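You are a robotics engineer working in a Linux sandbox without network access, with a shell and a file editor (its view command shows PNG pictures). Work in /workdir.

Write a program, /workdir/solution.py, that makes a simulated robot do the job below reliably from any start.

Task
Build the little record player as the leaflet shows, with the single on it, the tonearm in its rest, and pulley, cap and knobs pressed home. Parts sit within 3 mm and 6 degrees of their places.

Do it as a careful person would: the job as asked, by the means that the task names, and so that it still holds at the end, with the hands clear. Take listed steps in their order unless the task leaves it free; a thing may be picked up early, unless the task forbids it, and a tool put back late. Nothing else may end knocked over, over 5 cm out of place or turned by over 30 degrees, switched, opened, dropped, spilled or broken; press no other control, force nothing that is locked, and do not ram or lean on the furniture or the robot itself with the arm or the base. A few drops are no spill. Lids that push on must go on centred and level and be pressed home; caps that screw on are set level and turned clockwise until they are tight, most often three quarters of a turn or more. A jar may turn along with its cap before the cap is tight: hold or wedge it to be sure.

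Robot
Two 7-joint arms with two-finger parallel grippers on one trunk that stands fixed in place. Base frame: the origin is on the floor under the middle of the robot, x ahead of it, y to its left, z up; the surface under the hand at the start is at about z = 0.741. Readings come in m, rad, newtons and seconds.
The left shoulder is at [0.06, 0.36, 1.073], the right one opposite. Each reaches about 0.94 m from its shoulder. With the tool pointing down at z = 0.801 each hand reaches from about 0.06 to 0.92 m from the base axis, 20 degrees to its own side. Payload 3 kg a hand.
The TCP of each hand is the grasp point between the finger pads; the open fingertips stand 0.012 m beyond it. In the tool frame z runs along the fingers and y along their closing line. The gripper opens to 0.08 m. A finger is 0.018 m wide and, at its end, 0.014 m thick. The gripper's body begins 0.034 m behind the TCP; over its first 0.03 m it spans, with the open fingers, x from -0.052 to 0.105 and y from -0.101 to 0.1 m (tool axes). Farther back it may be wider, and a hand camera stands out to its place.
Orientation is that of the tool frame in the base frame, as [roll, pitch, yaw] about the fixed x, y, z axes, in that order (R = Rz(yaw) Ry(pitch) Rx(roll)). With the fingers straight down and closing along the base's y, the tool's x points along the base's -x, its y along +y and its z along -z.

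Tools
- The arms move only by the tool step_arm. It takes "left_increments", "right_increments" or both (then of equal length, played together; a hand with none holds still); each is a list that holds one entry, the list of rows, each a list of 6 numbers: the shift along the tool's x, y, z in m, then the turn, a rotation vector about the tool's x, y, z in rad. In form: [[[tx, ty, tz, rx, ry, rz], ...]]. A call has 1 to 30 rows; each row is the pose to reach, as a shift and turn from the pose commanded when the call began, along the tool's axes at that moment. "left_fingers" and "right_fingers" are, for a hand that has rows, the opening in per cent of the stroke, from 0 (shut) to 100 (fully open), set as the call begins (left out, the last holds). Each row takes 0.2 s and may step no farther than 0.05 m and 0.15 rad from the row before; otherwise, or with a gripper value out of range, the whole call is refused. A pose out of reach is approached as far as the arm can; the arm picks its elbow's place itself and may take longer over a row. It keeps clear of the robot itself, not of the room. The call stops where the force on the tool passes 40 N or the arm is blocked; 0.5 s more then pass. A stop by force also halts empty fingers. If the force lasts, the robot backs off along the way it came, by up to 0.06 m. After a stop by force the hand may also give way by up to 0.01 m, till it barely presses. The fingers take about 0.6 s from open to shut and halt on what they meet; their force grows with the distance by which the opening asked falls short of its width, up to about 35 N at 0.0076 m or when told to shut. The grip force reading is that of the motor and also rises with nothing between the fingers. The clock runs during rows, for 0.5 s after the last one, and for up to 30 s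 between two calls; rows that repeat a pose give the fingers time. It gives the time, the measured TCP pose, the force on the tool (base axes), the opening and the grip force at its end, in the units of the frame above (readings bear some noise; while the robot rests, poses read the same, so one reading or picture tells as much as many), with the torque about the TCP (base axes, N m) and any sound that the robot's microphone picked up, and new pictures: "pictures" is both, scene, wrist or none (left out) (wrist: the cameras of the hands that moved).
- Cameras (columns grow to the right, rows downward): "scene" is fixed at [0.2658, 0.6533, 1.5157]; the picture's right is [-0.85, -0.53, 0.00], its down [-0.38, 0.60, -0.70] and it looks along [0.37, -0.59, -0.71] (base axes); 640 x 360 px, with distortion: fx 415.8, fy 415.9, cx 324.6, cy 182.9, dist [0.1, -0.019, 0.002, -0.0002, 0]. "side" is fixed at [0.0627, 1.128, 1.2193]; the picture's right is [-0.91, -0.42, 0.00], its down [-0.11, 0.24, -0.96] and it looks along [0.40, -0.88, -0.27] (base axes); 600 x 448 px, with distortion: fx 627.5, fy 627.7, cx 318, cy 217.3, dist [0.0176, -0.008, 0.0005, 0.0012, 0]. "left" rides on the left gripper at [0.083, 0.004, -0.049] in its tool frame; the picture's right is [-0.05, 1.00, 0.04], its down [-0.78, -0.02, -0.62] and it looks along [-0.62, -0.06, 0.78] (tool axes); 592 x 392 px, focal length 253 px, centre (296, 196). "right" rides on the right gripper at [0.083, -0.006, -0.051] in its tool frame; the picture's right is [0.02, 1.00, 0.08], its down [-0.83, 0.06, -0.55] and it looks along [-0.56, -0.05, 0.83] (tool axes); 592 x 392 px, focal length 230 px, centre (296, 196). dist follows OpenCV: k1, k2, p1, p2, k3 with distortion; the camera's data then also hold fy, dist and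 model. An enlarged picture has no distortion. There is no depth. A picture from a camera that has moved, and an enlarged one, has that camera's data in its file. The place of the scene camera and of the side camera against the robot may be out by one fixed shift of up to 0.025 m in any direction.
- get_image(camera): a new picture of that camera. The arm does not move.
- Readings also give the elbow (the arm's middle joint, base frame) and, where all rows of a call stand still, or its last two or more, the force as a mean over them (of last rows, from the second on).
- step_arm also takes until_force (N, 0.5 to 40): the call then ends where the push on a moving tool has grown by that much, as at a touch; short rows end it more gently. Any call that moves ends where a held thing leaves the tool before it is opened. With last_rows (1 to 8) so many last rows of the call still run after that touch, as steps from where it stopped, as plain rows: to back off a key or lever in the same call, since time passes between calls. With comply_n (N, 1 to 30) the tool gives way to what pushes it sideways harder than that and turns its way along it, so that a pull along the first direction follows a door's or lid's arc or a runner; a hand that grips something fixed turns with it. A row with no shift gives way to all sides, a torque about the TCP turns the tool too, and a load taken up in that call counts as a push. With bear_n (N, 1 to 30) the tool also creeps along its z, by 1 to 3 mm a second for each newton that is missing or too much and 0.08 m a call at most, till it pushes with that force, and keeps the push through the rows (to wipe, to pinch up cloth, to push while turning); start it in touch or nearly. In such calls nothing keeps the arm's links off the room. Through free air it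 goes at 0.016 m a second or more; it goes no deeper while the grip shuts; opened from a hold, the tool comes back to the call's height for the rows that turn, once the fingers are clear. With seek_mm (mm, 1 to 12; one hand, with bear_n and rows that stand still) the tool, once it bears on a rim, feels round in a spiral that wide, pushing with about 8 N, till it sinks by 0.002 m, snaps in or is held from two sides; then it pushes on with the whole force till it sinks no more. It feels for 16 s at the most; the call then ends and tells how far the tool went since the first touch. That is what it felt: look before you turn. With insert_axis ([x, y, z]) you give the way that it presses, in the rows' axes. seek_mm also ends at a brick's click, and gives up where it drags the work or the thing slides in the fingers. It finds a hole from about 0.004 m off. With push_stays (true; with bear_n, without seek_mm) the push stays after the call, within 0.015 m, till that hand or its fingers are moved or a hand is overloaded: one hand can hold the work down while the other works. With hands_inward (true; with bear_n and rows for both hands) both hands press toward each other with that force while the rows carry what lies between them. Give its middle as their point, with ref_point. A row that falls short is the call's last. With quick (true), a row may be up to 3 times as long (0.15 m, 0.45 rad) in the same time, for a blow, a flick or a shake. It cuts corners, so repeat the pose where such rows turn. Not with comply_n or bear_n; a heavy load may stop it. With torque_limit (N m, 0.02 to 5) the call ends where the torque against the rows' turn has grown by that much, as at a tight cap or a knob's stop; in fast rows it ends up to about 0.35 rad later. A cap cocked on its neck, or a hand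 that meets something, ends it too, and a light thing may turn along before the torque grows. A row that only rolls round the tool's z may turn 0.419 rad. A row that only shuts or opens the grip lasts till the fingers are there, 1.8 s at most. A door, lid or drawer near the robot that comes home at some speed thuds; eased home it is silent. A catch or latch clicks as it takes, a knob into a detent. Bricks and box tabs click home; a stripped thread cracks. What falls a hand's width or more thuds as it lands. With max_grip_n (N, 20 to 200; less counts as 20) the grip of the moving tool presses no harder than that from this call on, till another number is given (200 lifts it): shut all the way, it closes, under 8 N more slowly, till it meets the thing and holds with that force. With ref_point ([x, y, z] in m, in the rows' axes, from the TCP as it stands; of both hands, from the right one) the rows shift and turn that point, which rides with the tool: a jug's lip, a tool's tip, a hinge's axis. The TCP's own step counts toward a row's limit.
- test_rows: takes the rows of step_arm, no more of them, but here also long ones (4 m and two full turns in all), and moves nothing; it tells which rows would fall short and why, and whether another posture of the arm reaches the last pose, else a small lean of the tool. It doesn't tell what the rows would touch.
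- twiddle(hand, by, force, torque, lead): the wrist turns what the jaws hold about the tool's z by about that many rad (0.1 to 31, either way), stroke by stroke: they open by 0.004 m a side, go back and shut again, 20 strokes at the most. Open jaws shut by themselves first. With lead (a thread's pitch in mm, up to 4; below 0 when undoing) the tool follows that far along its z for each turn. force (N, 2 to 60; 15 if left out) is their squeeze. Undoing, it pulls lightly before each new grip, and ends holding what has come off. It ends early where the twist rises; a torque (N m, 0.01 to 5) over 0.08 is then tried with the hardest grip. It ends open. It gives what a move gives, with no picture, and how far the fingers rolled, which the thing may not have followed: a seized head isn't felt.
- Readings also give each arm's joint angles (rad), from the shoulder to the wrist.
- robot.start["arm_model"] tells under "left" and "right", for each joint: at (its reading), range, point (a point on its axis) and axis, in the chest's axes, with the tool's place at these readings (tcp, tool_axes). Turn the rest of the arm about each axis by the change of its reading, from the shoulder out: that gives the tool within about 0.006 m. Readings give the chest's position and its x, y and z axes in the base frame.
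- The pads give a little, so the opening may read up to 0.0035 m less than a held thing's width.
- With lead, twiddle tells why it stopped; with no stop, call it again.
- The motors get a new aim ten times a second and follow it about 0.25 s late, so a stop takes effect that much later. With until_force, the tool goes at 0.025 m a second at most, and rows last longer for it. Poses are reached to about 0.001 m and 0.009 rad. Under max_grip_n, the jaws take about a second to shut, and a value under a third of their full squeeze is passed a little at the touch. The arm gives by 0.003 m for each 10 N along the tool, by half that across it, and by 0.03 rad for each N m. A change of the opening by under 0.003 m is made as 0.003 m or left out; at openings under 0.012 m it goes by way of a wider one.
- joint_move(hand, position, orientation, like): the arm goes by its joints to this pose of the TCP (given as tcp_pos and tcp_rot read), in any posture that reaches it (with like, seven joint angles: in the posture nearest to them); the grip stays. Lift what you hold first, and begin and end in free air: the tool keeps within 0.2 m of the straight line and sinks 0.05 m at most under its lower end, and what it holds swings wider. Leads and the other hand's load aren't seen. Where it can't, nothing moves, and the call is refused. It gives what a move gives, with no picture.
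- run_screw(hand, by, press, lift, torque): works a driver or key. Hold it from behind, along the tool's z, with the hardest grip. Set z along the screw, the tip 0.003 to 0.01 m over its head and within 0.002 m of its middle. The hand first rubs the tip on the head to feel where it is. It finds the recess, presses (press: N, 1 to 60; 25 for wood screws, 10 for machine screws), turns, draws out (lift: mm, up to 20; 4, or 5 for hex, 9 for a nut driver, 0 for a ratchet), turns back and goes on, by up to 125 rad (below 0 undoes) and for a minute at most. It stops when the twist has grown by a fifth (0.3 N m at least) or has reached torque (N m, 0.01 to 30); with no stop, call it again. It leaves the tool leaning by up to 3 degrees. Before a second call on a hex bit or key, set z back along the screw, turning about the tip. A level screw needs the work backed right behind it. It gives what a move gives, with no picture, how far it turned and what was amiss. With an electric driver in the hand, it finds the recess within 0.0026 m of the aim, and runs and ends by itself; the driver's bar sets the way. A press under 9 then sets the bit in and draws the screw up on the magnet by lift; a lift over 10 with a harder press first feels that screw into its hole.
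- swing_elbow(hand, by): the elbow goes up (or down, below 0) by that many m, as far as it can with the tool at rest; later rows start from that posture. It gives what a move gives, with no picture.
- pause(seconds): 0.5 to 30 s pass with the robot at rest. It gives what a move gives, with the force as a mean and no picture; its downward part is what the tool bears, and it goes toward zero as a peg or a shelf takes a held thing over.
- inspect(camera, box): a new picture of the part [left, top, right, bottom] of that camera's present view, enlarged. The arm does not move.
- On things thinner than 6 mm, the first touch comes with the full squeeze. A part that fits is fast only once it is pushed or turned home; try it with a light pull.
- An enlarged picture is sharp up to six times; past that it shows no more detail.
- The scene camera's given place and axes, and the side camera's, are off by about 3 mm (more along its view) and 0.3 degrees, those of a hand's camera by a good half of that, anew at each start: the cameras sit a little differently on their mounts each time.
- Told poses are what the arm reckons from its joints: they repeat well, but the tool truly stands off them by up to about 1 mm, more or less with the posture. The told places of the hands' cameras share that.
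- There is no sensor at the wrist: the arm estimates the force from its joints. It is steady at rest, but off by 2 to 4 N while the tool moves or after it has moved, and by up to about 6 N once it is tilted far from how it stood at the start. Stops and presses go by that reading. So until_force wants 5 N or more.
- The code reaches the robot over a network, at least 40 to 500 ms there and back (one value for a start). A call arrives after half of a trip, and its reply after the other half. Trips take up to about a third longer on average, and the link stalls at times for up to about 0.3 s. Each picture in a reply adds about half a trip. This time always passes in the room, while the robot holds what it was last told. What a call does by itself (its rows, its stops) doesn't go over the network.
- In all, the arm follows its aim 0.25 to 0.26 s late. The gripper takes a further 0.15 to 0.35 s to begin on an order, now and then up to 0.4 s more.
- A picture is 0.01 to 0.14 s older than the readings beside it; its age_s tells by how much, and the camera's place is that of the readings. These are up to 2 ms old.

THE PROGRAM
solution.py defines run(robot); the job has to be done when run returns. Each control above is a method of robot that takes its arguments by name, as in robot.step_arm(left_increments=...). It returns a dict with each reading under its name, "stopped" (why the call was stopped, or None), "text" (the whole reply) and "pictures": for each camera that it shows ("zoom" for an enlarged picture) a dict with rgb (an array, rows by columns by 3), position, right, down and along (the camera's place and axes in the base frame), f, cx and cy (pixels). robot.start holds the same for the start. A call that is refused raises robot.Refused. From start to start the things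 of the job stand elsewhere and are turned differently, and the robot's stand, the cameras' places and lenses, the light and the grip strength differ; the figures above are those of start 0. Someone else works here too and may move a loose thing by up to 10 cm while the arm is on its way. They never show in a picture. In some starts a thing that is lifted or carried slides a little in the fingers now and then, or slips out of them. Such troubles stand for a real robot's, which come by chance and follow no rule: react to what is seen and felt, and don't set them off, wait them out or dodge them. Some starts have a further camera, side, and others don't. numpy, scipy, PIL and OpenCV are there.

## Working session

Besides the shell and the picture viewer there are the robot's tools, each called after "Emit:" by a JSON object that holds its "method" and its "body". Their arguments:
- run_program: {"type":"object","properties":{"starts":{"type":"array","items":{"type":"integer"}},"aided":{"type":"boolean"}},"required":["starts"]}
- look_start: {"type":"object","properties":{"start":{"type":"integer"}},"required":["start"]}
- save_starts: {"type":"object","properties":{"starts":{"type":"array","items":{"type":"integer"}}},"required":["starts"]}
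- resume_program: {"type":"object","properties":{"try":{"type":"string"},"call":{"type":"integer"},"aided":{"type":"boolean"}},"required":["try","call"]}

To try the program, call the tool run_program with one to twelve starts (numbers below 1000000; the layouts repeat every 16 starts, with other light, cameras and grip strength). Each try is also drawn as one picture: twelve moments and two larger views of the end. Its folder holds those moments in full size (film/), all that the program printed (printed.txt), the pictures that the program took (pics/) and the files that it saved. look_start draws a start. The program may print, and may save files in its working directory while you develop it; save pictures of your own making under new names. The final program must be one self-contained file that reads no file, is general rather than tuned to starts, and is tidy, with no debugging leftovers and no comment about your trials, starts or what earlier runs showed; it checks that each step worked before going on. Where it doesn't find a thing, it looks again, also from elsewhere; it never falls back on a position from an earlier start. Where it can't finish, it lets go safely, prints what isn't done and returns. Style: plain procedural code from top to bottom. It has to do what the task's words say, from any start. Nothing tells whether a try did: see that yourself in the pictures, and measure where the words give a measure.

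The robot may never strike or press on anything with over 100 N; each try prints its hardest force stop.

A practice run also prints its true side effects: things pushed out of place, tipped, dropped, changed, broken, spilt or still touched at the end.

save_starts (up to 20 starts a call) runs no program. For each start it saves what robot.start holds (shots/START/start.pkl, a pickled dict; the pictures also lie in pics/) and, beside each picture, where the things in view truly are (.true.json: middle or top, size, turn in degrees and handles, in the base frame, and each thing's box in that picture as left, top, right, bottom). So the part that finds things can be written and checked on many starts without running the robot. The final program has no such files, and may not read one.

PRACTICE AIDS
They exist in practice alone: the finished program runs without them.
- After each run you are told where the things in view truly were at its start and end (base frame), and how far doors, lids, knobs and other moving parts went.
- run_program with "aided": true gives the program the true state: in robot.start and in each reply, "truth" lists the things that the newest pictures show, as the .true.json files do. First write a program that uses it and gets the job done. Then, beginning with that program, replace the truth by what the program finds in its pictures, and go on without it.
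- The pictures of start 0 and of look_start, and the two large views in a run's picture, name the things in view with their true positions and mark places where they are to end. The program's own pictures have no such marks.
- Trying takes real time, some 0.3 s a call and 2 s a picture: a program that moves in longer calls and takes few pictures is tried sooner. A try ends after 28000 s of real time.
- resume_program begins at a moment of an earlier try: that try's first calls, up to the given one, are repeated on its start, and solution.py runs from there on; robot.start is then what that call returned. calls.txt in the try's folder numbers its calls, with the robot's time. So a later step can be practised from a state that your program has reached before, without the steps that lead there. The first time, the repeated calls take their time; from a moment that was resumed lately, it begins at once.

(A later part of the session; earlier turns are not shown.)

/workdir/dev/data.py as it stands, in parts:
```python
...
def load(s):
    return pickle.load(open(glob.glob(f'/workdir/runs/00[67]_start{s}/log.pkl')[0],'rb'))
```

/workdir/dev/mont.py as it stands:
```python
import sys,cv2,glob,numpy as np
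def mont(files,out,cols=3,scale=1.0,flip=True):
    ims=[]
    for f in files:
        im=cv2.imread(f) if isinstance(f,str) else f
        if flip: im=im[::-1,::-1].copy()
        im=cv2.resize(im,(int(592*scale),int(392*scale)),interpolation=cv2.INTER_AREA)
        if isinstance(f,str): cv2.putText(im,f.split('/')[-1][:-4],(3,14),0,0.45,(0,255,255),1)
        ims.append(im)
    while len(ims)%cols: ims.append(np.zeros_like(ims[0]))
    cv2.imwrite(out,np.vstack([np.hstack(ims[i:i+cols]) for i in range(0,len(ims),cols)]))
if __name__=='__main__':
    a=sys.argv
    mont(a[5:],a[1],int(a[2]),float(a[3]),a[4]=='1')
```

Emit:
{"method": "run_program", "body": {"starts": [0,5], "aided": true}}

```text
start 0: the program ran to its end; ended at 45 s after 19 calls; force stops 0; side effects: none; picture: runs/008_start0/film.png
truly, at the start (base frame, m): record player plinth middle [0.624, -0.043, 0.797], turned -90.0 degrees; idler wheel middle [0.466, 0.268, 0.755], turned 49.0 degrees; white bearing ring middle [0.456, 0.204, 0.754], turned -23.0 degrees; spoked platter middle [0.644, 0.223, 0.758], turned 167.0 degrees; yellow single adaptor middle [0.47, 0.152, 0.757], turned -76.0 degrees; vinyl single middle [0.642, -0.3, 0.785], turned -104.0 degrees; arm pillar middle [0.441, -0.213, 0.765], turned -116.0 degrees; red arm rest middle [0.417, -0.446, 0.76], turned -120.0 degrees; tonearm middle [0.471, -0.009, 0.773], turned -180.0 degrees; brass counterweight middle [0.484, 0.308, 0.757], turned -11.0 degrees; motor pulley middle [0.588, -0.38, 0.757], turned 40.0 degrees; steel pivot cap middle [0.589, -0.223, 0.758], turned -4.0 degrees; cream knob middle [0.423, -0.276, 0.749], turned 144.0 degrees; cream knob middle [0.453, -0.373, 0.758], turned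 -7.0 degrees; record player leaflet middle [0.907, 0.164, 0.878], turned -98.0 degrees; record player project board middle [0.589, -0.029, 0.765], turned -90.0 degrees
truly, at the end (base frame, m): record player plinth middle [0.624, -0.043, 0.797], turned -90.0 degrees; idler wheel middle [0.466, 0.268, 0.755], turned 49.0 degrees; white bearing ring middle [0.456, 0.204, 0.754], turned -23.0 degrees; spoked platter middle [0.644, 0.223, 0.758], turned 167.0 degrees; yellow single adaptor middle [0.47, 0.152, 0.757], turned -76.0 degrees; vinyl single middle [0.624, -0.005, 0.794], turned -105.0 degrees; arm pillar middle [0.441, -0.213, 0.765], turned -116.0 degrees; red arm rest middle [0.417, -0.446, 0.76], turned -120.0 degrees; tonearm middle [0.471, -0.009, 0.773], turned -180.0 degrees; brass counterweight middle [0.484, 0.308, 0.757], turned -11.0 degrees; motor pulley middle [0.589, -0.381, 0.757], turned -43.0 degrees; steel pivot cap middle [0.589, -0.223, 0.758], turned -4.0 degrees; cream knob middle [0.423, -0.276, 0.749], turned 144.0 degrees; cream knob middle [0.453, -0.373, 0.758], turned -7.0 degrees; record player project board middle [0.589, -0.029, 0.765], turned -90.0 degrees; record player leaflet middle [0.907, 0.164, 0.878], turned -98.0 degrees
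: [0.589, -0.029, 0.765], 'size': [0.773, 0.311, 0.048], 'yaw': -90.0, 'tilt': 0, 'foot_top_z': [0.741, 0.789]}, {'name': 'duster', 'centre': [0.767, -0.587, 0.756], 'corners': [[0.894, -0.555, 0.743], [0.795, -0.45, 0.744], [0.69, -0.603, 0.76], [0.727, -0.687, 0.763]], 'top_z': 0.803, 'own_corners': [[0.709, -0.567, 0.754], [0.715, -0.649, 0.742], [0.847, -0.521, 0.742], [0.795, -0.45, 0.744]], 'lies_open': 0.32}], 'pictures': {}}
left t=20.1 [0.5798, -0.2292, 0.7864] F[0.6, -1.8, 0.5] w=0.0599 g=0.1 []
    [0.7042, -0.3712, 0.7877] [1.0, -3.2, 1.0] 
left t=21.6 [0.5846, -0.2361, 0.7878] F[0.0, -1.9, 0.8] w=0.0599 g=0.1 []
    [0.6985, -0.3643, 0.7879] [2.6, -3.2, -0.1] {'name': 'vinyl single', 'centre': [0.642, -0.3, 0.785], 'size': [0.165, 0.165, 0.002], 'yaw': -104.0, 'tilt': 0, 'foot_top_z': [0.784, 0.786]}
left t=22.9 [0.585, -0.2365, 0.7869] F[-1.6, 0.4, 1.4] w=0.0599 g=0.0 []
    [0.6984, -0.3642, 0.7882] [3.8, -5.1, 0.3] 
left t=23.9 [0.5859, -0.2362, 0.787] F[-3.1, 1.7, 0.1] w=0.0599 g=0.1 []
    [0.6983, -0.3638, 0.7884] [5.6, -7.0, -0.3] 
left t=25.0 [0.5862, -0.2367, 0.787] F[-3.7, 3.2, 0.7] w=0.0601 g=0.1 []
    [0.6985, -0.3642, 0.7885] [6.0, -7.4, -0.2] 
left t=28.6 [0.5857, -0.2368, 0.8763] F[-3.2, 4.0, -0.3] w=0.0601 g=0.1 []
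    [0.6978, -0.365, 0.8774] [3.5, -6.5, -0.5] {'name': 'vinyl single', 'centre': [0.642, -0.301, 0.874], 'size': [0.165, 0.165, 0.002], 'yaw': -104.0, 'tilt': 1, 'foot_top_z': [0.871, 0.876]}
left t=33.5 [0.5778, -0.0886, 0.8761] F[-3.8, 3.0, -0.9] w=0.0601 g=0.3 []
    [0.6891, -0.2174, 0.8782] [4.9, -6.8, 0.9] 
left t=38.1 [0.5693, 0.0583, 0.8758] F[-4.1, 2.4, -0.5] w=0.0601 g=0.6 []
    [0.68, -0.0708, 0.8773] [3.6, -5.2, 2.1] {'name': 'vinyl single', 'centre': [0.625, -0.006, 0.873], 'size': [0.165, 0.165, 0.002], 'yaw': -105.0, 'tilt': 1, 'foot_top_z': [0.87, 0.876]}
left t=41.0 [0.5691, 0.0583, 0.8162] F[-4.4, 2.3, 0.2] w=0.0601 g=0.2 []
    [0.6804, -0.0707, 0.8172] [2.6, -6.3, 1.5] {'name': 'vinyl single', 'centre': [0.625, -0.006, 0.813], 'size': [0.165, 0.165, 0.002], 'yaw': -105.0, 'tilt': 1, 'foot_top_z': [0.81, 0.816]}
left t=42.7 [0.5641, 0.0647, 0.8168] F[0.8, -2.2, -0.8] w=0.0599 g=0.0 []
    [0.6848, -0.0752, 0.8173] [-2.1, -1.7, 1.1] {'name': 'vinyl single', 'centre': [0.624, -0.005, 0.794], 'size': [0.165, 0.165, 0.002], 'yaw': -105.0, 'tilt': 0, 'foot_top_z': [0.793, 0.795]}
left t=44.5 [0.5636, 0.0644, 0.9168] F[0.1, -0.8, -0.6] w=0.0599 g=0.1 []
    [0.6848, -0.0751, 0.9178] [1.9, -1.7, 1.2]

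start 5: the program ran to its end; ended at 43 s after 19 calls; force stops 0; side effects: none; picture: runs/008_start5/film.png
truly, at the start (base frame, m): record player plinth middle [0.623, -0.198, 0.799], turned -103.0 degrees; idler wheel middle [0.511, 0.19, 0.756], turned -27.0 degrees; white bearing ring middle [0.574, 0.058, 0.755], turned 167.0 degrees; spoked platter middle [0.704, 0.137, 0.759], turned 52.0 degrees; yellow single adaptor middle [0.471, 0.025, 0.757], turned 136.0 degrees; vinyl single middle [0.604, -0.449, 0.786], turned -91.0 degrees; arm pillar middle [0.384, -0.356, 0.756], turned -13.0 degrees; red arm rest middle [0.384, -0.42, 0.761], turned -42.0 degrees; tonearm middle [0.462, -0.135, 0.774], turned 175.0 degrees; brass counterweight middle [0.378, -0.505, 0.748], turned -140.0 degrees; motor pulley middle [0.479, 0.208, 0.758], turned -91.0 degrees; steel pivot cap middle [0.417, -0.48, 0.759], turned 148.0 degrees; cream knob middle [0.526, -0.574, 0.749], turned 145.0 degrees; cream knob middle [0.41, -0.45, 0.759], turned 164.0 degrees; record player project board middle [0.58, -0.166, 0.766], turned -95.0 degrees; record player leaflet middle [0.931, -0.07, 0.882], turned -101.0 degrees
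truly, at the end (base frame, m): record player plinth middle [0.623, -0.198, 0.799], turned -103.0 degrees; idler wheel middle [0.511, 0.19, 0.756], turned -27.0 degrees; white bearing ring middle [0.574, 0.058, 0.755], turned 167.0 degrees; spoked platter middle [0.704, 0.137, 0.759], turned 52.0 degrees; yellow single adaptor middle [0.471, 0.025, 0.757], turned 136.0 degrees; vinyl single middle [0.604, -0.448, 0.786], turned -92.0 degrees; arm pillar middle [0.384, -0.356, 0.756], turned -13.0 degrees; red arm rest middle [0.384, -0.42, 0.761], turned -42.0 degrees; tonearm middle [0.462, -0.135, 0.774], turned 175.0 degrees; brass counterweight middle [0.378, -0.505, 0.748], turned -140.0 degrees; motor pulley middle [0.48, 0.207, 0.758], turned -28.0 degrees; steel pivot cap middle [0.417, -0.48, 0.759], turned 148.0 degrees; cream knob middle [0.526, -0.574, 0.749], turned 145.0 degrees; cream knob middle [0.41, -0.45, 0.759], turned 164.0 degrees; record player project board middle [0.58, -0.166, 0.766], turned -95.0 degrees; record player leaflet middle [0.931, -0.07, 0.882], turned -101.0 degrees
er', 'centre': [0.703, -0.74, 0.756], 'corners': [[0.833, -0.72, 0.743], [0.744, -0.605, 0.744], [0.624, -0.748, 0.76], [0.654, -0.835, 0.763]], 'top_z': 0.803, 'own_corners': [[0.647, -0.714, 0.754], [0.645, -0.796, 0.742], [0.789, -0.682, 0.742], [0.744, -0.605, 0.744]], 'lies_open': 0.32}], 'pictures': {}}
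left t=19.4 [0.5507, -0.3701, 0.7884] F[0.5, -2.6, 2.9] w=0.0596 g=0.0 []
    [0.6572, -0.5277, 0.7885] [-0.3, 0.6, 0.4] 
left t=20.8 [0.5516, -0.371, 0.7877] F[-1.4, -2.1, 2.9] w=0.0596 g=0.1 ['left hand out of reach, approached as far as the arm can: row 3 (row 3: the arm is stretched; short by 0.005 m and 0.0 rad)']
    [0.6543, -0.5228, 0.7891] [0.9, 0.3, 0.1] {'name': 'vinyl single', 'centre': [0.604, -0.449, 0.786], 'size': [0.168, 0.168, 0.002], 'yaw': -91.0, 'tilt': 0, 'foot_top_z': [0.785, 0.786]}
left t=21.9 [0.5516, -0.371, 0.7876] F[-1.3, -2.3, 3.1] w=0.0594 g=0.1 []
    [0.6532, -0.5224, 0.7892] [0.4, 0.3, 1.0] 
left t=23.1 [0.5516, -0.371, 0.7876] F[-1.4, -2.3, 3.1] w=0.0596 g=0.0 []
    [0.6527, -0.5211, 0.7892] [0.0, 0.1, 1.5] 
left t=24.1 [0.5512, -0.3711, 0.7875] F[-0.3, -4.3, 2.9] w=0.0596 g=0.0 []
    [0.6527, -0.5211, 0.7891] [-0.1, 0.3, 1.6] 
left t=27.7 [0.5525, -0.3693, 0.8745] F[0.6, -0.1, -1.0] w=0.0599 g=0.0 []
    [0.6519, -0.5209, 0.879] [-0.2, 0.7, 1.4] {'name': 'vinyl single', 'centre': [0.604, -0.448, 0.786], 'size': [0.168, 0.168, 0.002], 'yaw': -92.0, 'tilt': 0, 'foot_top_z': [0.785, 0.786]}
left t=32.4 [0.5667, -0.2249, 0.8746] F[0.8, -1.3, -0.4] w=0.0599 g=0.0 []
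    [0.6659, -0.3766, 0.8794] [-0.1, -0.4, 0.4] 
left t=37.0 [0.581, -0.0813, 0.8743] F[1.0, -1.5, -0.9] w=0.0599 g=0.1 []
    [0.6793, -0.2325, 0.8797] [-0.4, 0.7, 0.6] {'name': 'vinyl single', 'centre': [0.604, -0.448, 0.786], 'size': [0.168, 0.168, 0.002], 'yaw': -92.0, 'tilt': 0, 'foot_top_z': [0.785, 0.786]}
left t=39.7 [0.5805, -0.0815, 0.8138] F[0.3, -0.1, -0.1] w=0.0599 g=0.2 []
    [0.6794, -0.2329, 0.8192] [-1.0, -0.2, 1.7] {'name': 'vinyl single', 'centre': [0.604, -0.448, 0.786], 'size': [0.168, 0.168, 0.002], 'yaw': -92.0, 'tilt': 0, 'foot_top_z': [0.785, 0.786]}
left t=41.2 [0.5757, -0.0729, 0.8139] F[1.3, -0.7, 0.0] w=0.0599 g=0.1 []
    [0.6854, -0.2404, 0.8193] [-0.1, 0.8, 1.5] {'name': 'vinyl single', 'centre': [0.604, -0.448, 0.786], 'size': [0.168, 0.168, 0.002], 'yaw': -92.0, 'tilt': 0, 'foot_top_z': [0.785, 0.786]}
left t=42.9 [0.5748, -0.072, 0.9137] F[1.7, -0.6, 0.1] w=0.0599 g=0.0 []
    [0.6847, -0.2408, 0.9204] [-0.4, -0.1, 0.3]
```

```bash
cd /workdir && head -8 runs/008_start5/printed.txt | cut -c1-700; python3 dev/mont.py view/m.png 3 0.9 0 runs/008_start5/pics/009_{scene,left,right}.png runs/008_start0/pics/009_{scene,left,right}.png 2>&1 | tail -1; ls runs/008_start5/pics/*.png | tr '\n' ' '
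```

```text
right t=13.1 [0.6573, -0.5283, 0.8885] F[-0.5, 0.4, 1.1] w=0.0599 g=0.1 []
left t=16.7 [0.5503, -0.3701, 0.8852] F[0.8, -1.0, 0.5] w=0.0599 g=0.2 [] [ 0.55047151 -0.36939606  0.78531536] [0.899, 1.171, 0.155, 0.864, -0.204, 0.62, -3.06]
left hand would fall short: row 2, 3 (row 2: the arm is stretched; short by 0.261 m and 0.0 rad; another posture of the arm reaches the last pose)
{'stopped': None, 'text': 'every row is in reach', 'every row is in reach': '', 'truth': [{'name': 'record player plinth', 'centre': [0.623, -0.198, 0.799], 'size': [0.278, 0.211, 0.095], 'yaw': -103.0, 'tilt': 0, 'foot_top_z': [0.751, 0.846]}, {'name': 'idler wheel', 'centre': [0.511, 0.19, 0.756], 'size': [0.029, 0.029, 0.01], 'yaw': -27.0, 'tilt': 0, 'foot_top_z': [0.751, 0.761]}, {'name': 'white bearing ring', 'centre': [0.574, 0.058, 0.755], 'size': [0.023, 0.022, 0.008], 'yaw': 167.0, 'tilt': 0, 'foot_top_z': [0.751, 0.759]}, {'name': 'spoked platter', 'centre': [0.704, 0.137, 0.759], 'size': [0.163, 0.163, 0.015], 'yaw': 52.0, 'tilt': 0, 'foot_top_z': [0.751, 0.766]}, {'name': 'yellow
left t=19.4 [0.5507, -0.3701, 0.7884] F[0.5, -2.6, 2.9] w=0.0596 g=0.0 []
    [0.6572, -0.5277, 0.7885] [-0.3, 0.6, 0.4] 
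left t=20.8 [0.5516, -0.371, 0.7877] F[-1.4, -2.1, 2.9] w=0.0596 g=0.1 ['left hand out of reach, approached as far as the arm can: row 3 (row 3: the arm is stretched; short by 0.005 m and 0.0 rad)']
    [0.6543, -0.5228, 0.7891] [0.9, 0.3, 0.1] {'name': 'vinyl single', 'centre': [0.604, -0.449, 0.786], 'size': [0.168, 0.168, 0.002], 'yaw': -91.0, 'tilt': 0, 'foot_top_z': [0.785, 0.786]}

runs/008_start5/pics/000_left.png runs/008_start5/pics/000_right.png runs/008_start5/pics/000_scene.png runs/008_start5/pics/000_side.png runs/008_start5/pics/012_left.png runs/008_start5/pics/012_right.png runs/008_start5/pics/012_scene.png runs/008_start5/pics/016_left.png runs/008_start5/pics/016_right.png runs/008_start5/pics/016_scene.png runs/008_start5/pics/018_left.png runs/008_start5/pics/018_right.png runs/008_start5/pics/018_scene.png runs/008_start5/pics/019_left.png runs/008_start5/pics/019_right.png runs/008_start5/pics/019_scene.png runs/008_start5/pics/020_scene.png 
```

```bash
cd /workdir && python3 dev/mont.py view/m.png 3 1 0 runs/008_start5/pics/012_{scene,left,right}.png runs/008_start0/pics/012_{scene,left,right}.png 2>&1 | tail -1
python3 - <<'EOF'
import pickle,numpy as np
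from scipy.spatial.transform import Rotation as Rot
d=pickle.load(open('/workdir/shots/5/start.pkl','rb')); m=d['arm_model']['left']
def fk(q):
    R=np.eye(3);t=np.zeros(3);pts=[]
    for i in range(7):
        p=np.array(m['point'][i]); pts.append(R@p+t)
        Ri=Rot.from_rotvec(np.array(m['axis'][i])*(q[i]-m['at'][i])).as_matrix()
        t=t+R@(p-Ri@p); R=R@Ri
    return R@m['tcp']+t,np.array(pts)
p,pts=fk([0.899, 1.171, 0.155, 0.864, -0.204, 0.62, -3.06]); print(p+[0,0,1.073],np.linalg.norm(pts[4]-pts[0]),np.linalg.norm(pts[4]-pts[0]+[0.0013,-0.001,-0.0975]))
for q4 in(0.3,0.45,0.6,0.7,0.8,1.0,2.6,2.8,3.03):
    p,pts=fk([0.899, 1.171, 0.155, q4, -0.204, 0.62, -3.06]); print(q4,np.linalg.norm(pts[4]-pts[0]))
EOF
```

```text
[ 0.55057602 -0.37002681  0.88527145] 0.705352690301856 0.7200856475038794
0.3 0.71685927440182
0.45 0.7193215136821184
0.6 0.7177741327927176
0.7 0.7145184337139091
0.8 0.7094925187835667
1.0 0.6941861403256894
2.6 0.35244633785052104
2.8 0.28951122315071176
3.03 0.2148693516273318
```

View /workdir/view/m.png

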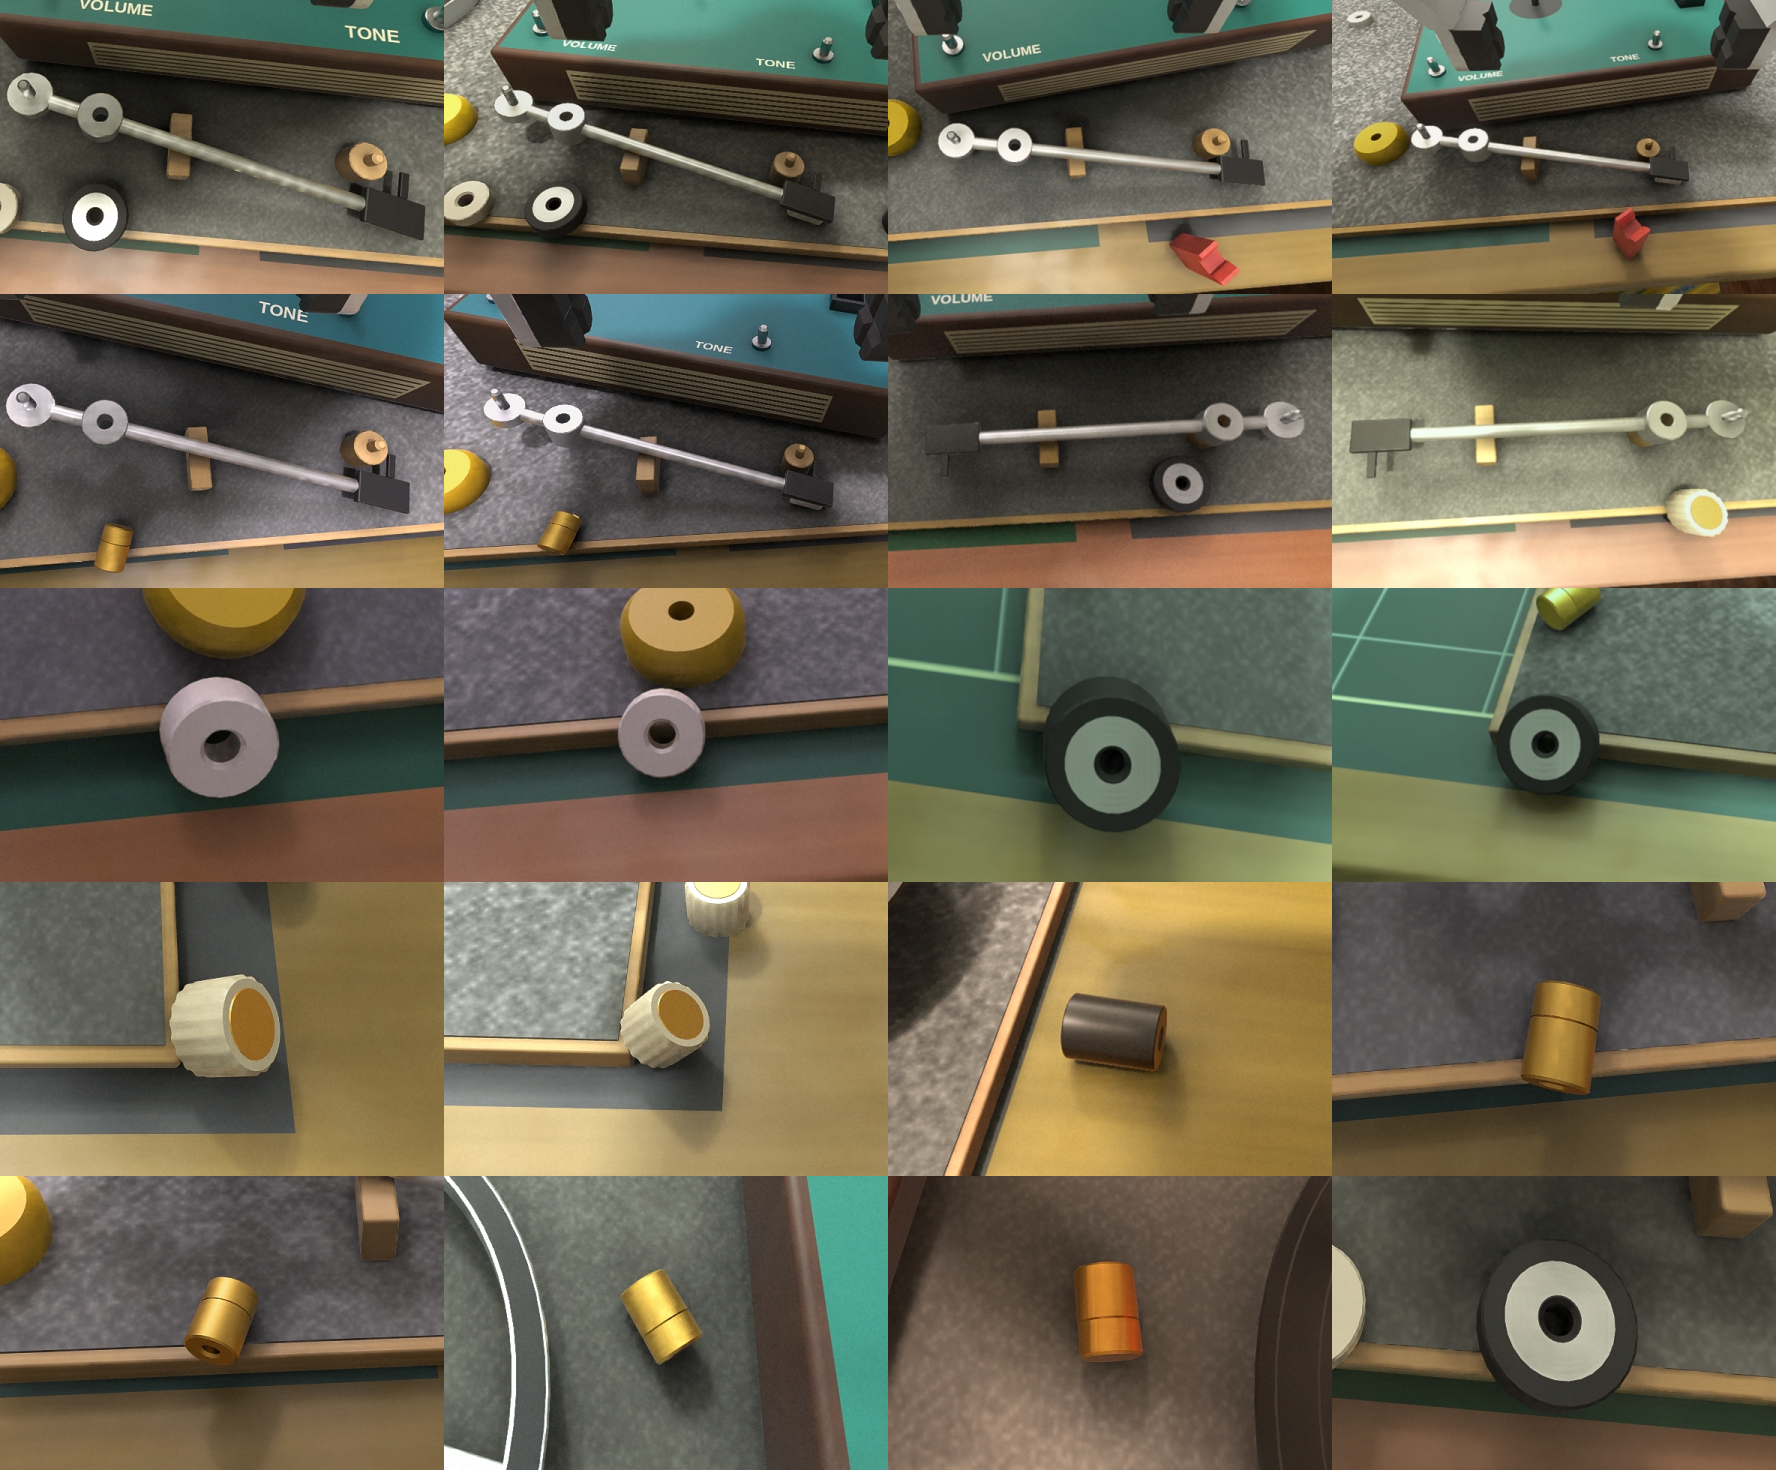

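```bash
cd /workdir; ls; ls dev runs src view 2>/dev/null; cat dev/base0.py; cat dev/v0.py
```

```text
dev
pics
runs
shots
solution.py
src
start0
view
dev:
ba0.py
base0.py
data.py
m0.py
meas1.py
mont.py
short.py
v0.py

runs:
002_start0
003_start0
005_start0
006_start106
006_start98
006_start99
007_start100
007_start101
007_start102
007_start103
007_start104
007_start105
007_start107
007_start108
007_start109
007_start110
007_start111
007_start97
008_start0
008_start5

src:

view:
leaf.png
m.png
m2.png
scenes0.png
scenes1.png
import numpy as np, cv2, pickle, time
from scipy.spatial.transform import Rotation as Rot

S = {}
def note(r):
    S['r'] = r
    return r
def pose(h):
    r = S['r']
    return np.array(r[h+'_tcp_pos']), Rot.from_euler('xyz', r[h+'_tcp_rot']).as_matrix()
def down(yaw=0.0, lean=0.0):
    R0 = np.array([[-1,0,0],[0,1,0],[0,0,-1.0]])
    return Rot.from_euler('z', yaw).as_matrix() @ R0 @ Rot.from_euler('y', lean).as_matrix()
def go(robot, h, p, R, step=0.04, **kw):
    for it in range(6):
        p0, R0 = S['cmd'][h]
        d = R0.T @ (np.array(p)-p0); w = Rot.from_matrix(R0.T@R).as_rotvec()
        n = int(max(1, np.ceil(np.linalg.norm(d)/step), np.ceil(np.linalg.norm(w)/0.13)))
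        m = min(n, 30)
        rows = [list(np.r_[d, w]*(i+1)/n) for i in range(m)]
        a = {h+'_increments': [rows]}
        if 'fingers' in kw: a[h+'_fingers'] = kw.pop('fingers')
        r = note(robot.step_arm(**a, **kw))
        S['cmd'][h] = (p0+R0@d*m/n, R0@Rot.from_rotvec(w*m/n).as_matrix())
        if r['stopped']:
            print('stopped', r['stopped']); S['cmd'][h] = pose(h); break
        if m == n: break
    return r
def begin(robot):
    note(robot.start)
    S['cmd'] = {h: pose(h) for h in ('left','right')}
def proj(pic, P):
    q = np.array(P)-pic['position']
    return np.array([pic['cx']+pic['f']*(q@pic['right'])/(q@pic['along']), pic['cy']+pic['f']*(q@pic['down'])/(q@pic['along'])])
def camtool(robot,h):
    r=robot.start; p=r['pictures'][h]
    t=np.array(r[h+'_tcp_pos']); R=Rot.from_euler('xyz', r[h+'_tcp_rot']).as_matrix()
    return R.T@(p['position']-t), R.T@np.c_[p['right'],p['down'],p['along']], p['f']
def zoom(robot,h,P,z=6):
    c,Rc,f=camtool(robot,h); t,R=pose(h)
    q=(R@Rc).T@(np.array(P)-t-R@c)
    u=296+f*q[0]/q[2]; v=196+f*q[1]/q[2]
    w=592/z/2; hh=392/z/2
    u=np.clip(u,w,592-w); v=np.clip(v,hh,392-hh)
    return robot.inspect(camera=h,box=[int(u-w),int(v-hh),int(u+w),int(v+hh)])
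def thing(r,name,k=0):
    return [t for t in r['truth'] if name in t['name']][k]
import numpy as np, cv2
from scipy.spatial.transform import Rotation

UP = np.array([0.0, 0.0, 1.0])
W = {'scale': 0.00096}

def unit(v):
    v = np.asarray(v, float)
    return v / (np.linalg.norm(v, axis=-1, keepdims=True) + 1e-12)
def turn(vector):
    return Rotation.from_rotvec(vector).as_matrix()
def yawed(a):
    return turn(UP * a)

def lathe(outline, at=(0, 0), bore=()):
    items = []
    for kind, points in (('cone', outline), ('hole', bore)):
        items += [('circle', (*at, z), r) for r, z in points]
        items += [(kind, (*at, z0), (*at, z1), r0, r1) for (r0, z0), (r1, z1) in zip(points, points[1:]) if z1 > z0]
    return items
def polygon(points):
    return [('line', a, b) for a, b in zip(points, points[1:] + points[:1])]
def block(low, high):
    corners = lambda z: [(low[0], low[1], z), (high[0], low[1], z), (high[0], high[1], z), (low[0], high[1], z)]
    return [('box', low, high)] + polygon(corners(low[2])) + polygon(corners(high[2])) + [('line', a, b) for a, b in zip(corners(low[2]), corners(high[2]))]

def along(a, b, gap):
    a, b = np.asarray(a, float), np.asarray(b, float)
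    n = int(np.clip(round(np.linalg.norm(b - a) / gap), 1, 40))
    return a + np.outer((np.arange(n) + 0.5) / n, b - a), np.tile(unit(b - a), (n, 1))

def shape(items, gap=1.5):
    points, tangents, ids = [], [], []
    for k, (kind, *data) in enumerate(items):
        if kind == 'circle':
            n = int(np.clip(6.3 * data[1] / gap, 8, 72))
            a = (np.arange(n) + 0.3) * 2 * np.pi / n
            p, t = data[0] + data[1] * np.c_[np.cos(a), np.sin(a), 0 * a], np.c_[-np.sin(a), np.cos(a), 0 * a]
        elif kind == 'line':
            p, t = along(*data, gap)
        else:
            continue
        points.append(p); tangents.append(t); ids += [k] * len(p)
    solids = [(kind, *[np.asarray(d, float) for d in data], k) for k, (kind, *data) in enumerate(items) if kind in ('cone', 'hole', 'box')]
    return {'points': np.vstack(points), 'tangents': np.vstack(tangents), 'solids': solids, 'gap': gap, 'ids': np.array(ids), 'items': items}

def within(solids, q, grow=0.0):
    solid, hollow = np.zeros(q.shape[:-1], bool), np.zeros(q.shape[:-1], bool)
    for kind, a, b, *radii in solids:
        if kind == 'box':
            solid |= ((q > a - grow) & (q < b + grow)).all(-1)
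            continue
        length = np.linalg.norm(b - a)
        d = q - a
        h = d @ ((b - a) / length)
        r2 = np.einsum('...i,...i', d, d) - h * h
        limit = radii[0] + (radii[1] - radii[0]) * np.clip(h / length, 0, 1)
        if kind == 'cone':
            solid |= (h > -max(grow, 0)) & (h < length + max(grow, 0)) & (r2 < (limit + grow) ** 2)
        else:
            hollow |= (h > -0.01) & (h < length + 0.01) & (r2 < (limit - grow) ** 2)
    return solid & ~hollow

STEPS = np.array([0.4, 0.9, 1.6, 2.6, 4, 6, 8.5, 11.5, 15, 19, 24, 30, 38, 48])
def edges(model, eye):
    points, tangents, ids = [model['points']], [model['tangents']], [model['ids']]
    for kind, a, b, *radii in model['solids']:
        length = np.linalg.norm(b - a)
        if kind != 'cone' or length < 1.4:
            continue
        axis = (b - a) / length
        h = (eye - a) @ axis
        out = eye - a - h * axis
        c = (radii[0] + (radii[1] - radii[0]) * h / length) / (np.linalg.norm(out) + 1e-9)
        if abs(c) < 0.9:
            out = unit(out)
            for side in (-1, 1):
                d = c * out + side * np.sqrt(1 - c * c) * np.cross(axis, out)
                p, t = along(a + radii[0] * d, b + radii[1] * d, model['gap'])
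                points.append(p); tangents.append(t); ids.append([radii[2]] * len(p))
    points, tangents = np.vstack(points), np.vstack(tangents)
    rays = unit(eye - points)
    seen = ~within(model['solids'], points[:, None] + rays[:, None] * STEPS[:, None], -0.06).any(1)
    seen &= np.abs((rays * tangents).sum(1)) < 0.97
    return points[seen], tangents[seen], np.concatenate(ids)[seen]

def project(view, points):
    q = (points - view['eye']) @ view['axes']
    return view['centre'] + view['f'] * q[..., :2] / np.maximum(q[..., 2:], 1e-4)

def blurred(view, sigma):
    if sigma not in view['blurs']:
        view['blurs'][sigma] = cv2.GaussianBlur(np.sqrt(view['rgb'].astype(np.float32) + 12) * 20, (0, 0), sigma)
    return view['blurs'][sigma]

def sample(image, uv):
    flat = uv.reshape(-1, uv.shape[-2], 2).astype(np.float32)
    return cv2.remap(image, flat, None, cv2.INTER_LINEAR, borderMode=cv2.BORDER_REPLICATE).reshape(uv.shape[:-1] + image.shape[2:])

def match(view, model, place, axes, scale, reach):
    """For each visible edge point, the picture's edge nearest to it within reach (m)."""
    p, t, ids = edges(model, axes.T @ (view['eye'] - place) / scale)
    world = place + scale * p @ axes.T
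    uv = project(view, world)
    keep = (uv > 4).all(1) & (uv < np.array(view['rgb'].shape[1::-1]) - 5).all(1)
    if keep.sum() < 4:
        return None
    p, t, world, uv, ids = p[keep], t[keep], world[keep], uv[keep], ids[keep]
    way = unit(project(view, world + 1e-4 * t @ axes.T) - uv)
    normal = way[:, ::-1] * [-1, 1]
    pixel = (world - view['eye']) @ view['axes'][:, 2] / view['f']
    width = max(reach / np.median(pixel), 2.0)
    step = max(0.5, width / 12)
    sigma = 0.8 if step < 0.9 else 1.5 if step < 1.8 else 3.0
    offsets = np.arange(-np.ceil(width / step) - 2, np.ceil(width / step) + 2.1) * step
    spots = uv[:, None, None] + offsets[:, None] * normal[:, None, None] + (np.array([-1.8, 0, 1.8]) * sigma)[:, None, None] * way[:, None, None]
    profile = sample(blurred(view, sigma), spots).mean(1)
    slope = np.linalg.norm(profile[:, 2:] - profile[:, :-2], axis=2) / (2 * step) * np.hypot(sigma, 0.7)
    before, here, after = slope[:, :-2], slope[:, 1:-1], slope[:, 2:]
    strength = here ** 2 / (here ** 2 + 5.0 ** 2) * (here / (here.max(1, keepdims=True) + 1e-6)) ** 0.5
    merit = strength * (here >= before) * (here > after) * np.exp(-1.5 * (offsets[2:-2] / width) ** 2)
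    i, k = np.arange(len(p)), merit.argmax(1)
    shift = offsets[2:-2][k] + step * np.clip(0.5 * (after - before)[i, k] / (2 * here - before - after + 1e-6)[i, k], -1, 1)
    return {'p': p, 'uv': uv + shift[:, None] * normal, 'normal': normal, 'pixel': pixel, 'weight': strength[i, k] * (merit[i, k] > 0), 'width': width, 'shift': shift, 'ids': ids, 'from': uv}

def fit(model, views, place, axes, reaches, prior=(0.01, 0.01, 0.01, 0.2, 0.2, 0.2, 1e-6), scale=None):
    scale = scale or W['scale']
    x = np.zeros(7); prior = np.array(prior)
    posed = lambda x: (place + x[:3], turn(x[3:6]) @ axes, scale * (1 + x[6]))
    for reach in reaches:
        found = [(v, m) for v in views for m in [match(v, model, *posed(x), reach)] if m]
        if not found: break
        def errors(x):
            c, r, s = posed(x)
            return np.concatenate([((project(v, c + s * m['p'] @ r.T) - m['uv']) * m['normal']).sum(1) / (0.3 * m['width']) for v, m in found])
        weight = np.concatenate([m['weight'] for v, m in found])
        e = errors(x)
        jac = np.stack([(errors(x + 1e-6 * d) - e) / 1e-6 for d in np.eye(7)], 1)
        dx = np.zeros(7)
        for _ in range(6):
            w = 0.2 * weight / (1 + (e + jac @ dx) ** 2) ** (1 if _ < 2 else 2)
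            dx = -np.linalg.solve(jac.T * w @ jac + np.diag(prior ** -2.0), jac.T @ (w * e) + x / prior ** 2)
        x = x + dx
    return (*posed(x), found)

def mkview(pic, tcp=None, tool=None, fix=np.zeros(6)):
    ax = np.c_[pic['right'], pic['down'], pic['along']]
    u, _, vt = np.linalg.svd(ax); ax = u @ vt
    return {'rgb': pic['rgb'], 'eye': pic['position'] + tool @ fix[:3], 'axes': turn(tool @ fix[3:]) @ ax, 'f': pic['f'], 'centre': np.array([pic['cx'], pic['cy']]) - 0.5, 'blurs': {}, 'tcp': tcp, 'tool': tool}

def draw(view, m, z=1):
    im = cv2.resize(view['rgb'][..., ::-1].copy(), None, fx=z, fy=z, interpolation=cv2.INTER_CUBIC)
    for a, b, w in zip(m['from'], m['uv'], m['weight']):
        cv2.circle(im, tuple((((a + .5) * z - .5) * 16).astype(int)), 14, (0, 255, 0) if w > 0.3 and np.linalg.norm(a - b) < 1 else (0, 0, 255), -1, cv2.LINE_AA, 4)
    return im

def pin(at, r, h, collar=None, tip=1.4):
    base = [(collar[0], 0), (collar[0], collar[1]), (r, collar[1])] if collar else [(r, 0)]
    return lathe(base + [(r, h - tip), (r - tip, h)], at)
def rect(x0, y0, x1, y1, z): return polygon([(x0, y0, z), (x1, y0, z), (x1, y1, z), (x0, y1, z)])
def spun(items, a):
    r = yawed(a); return [(k, r @ np.array(p, float), r @ np.array(q, float)) for k, p, q in items]
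```

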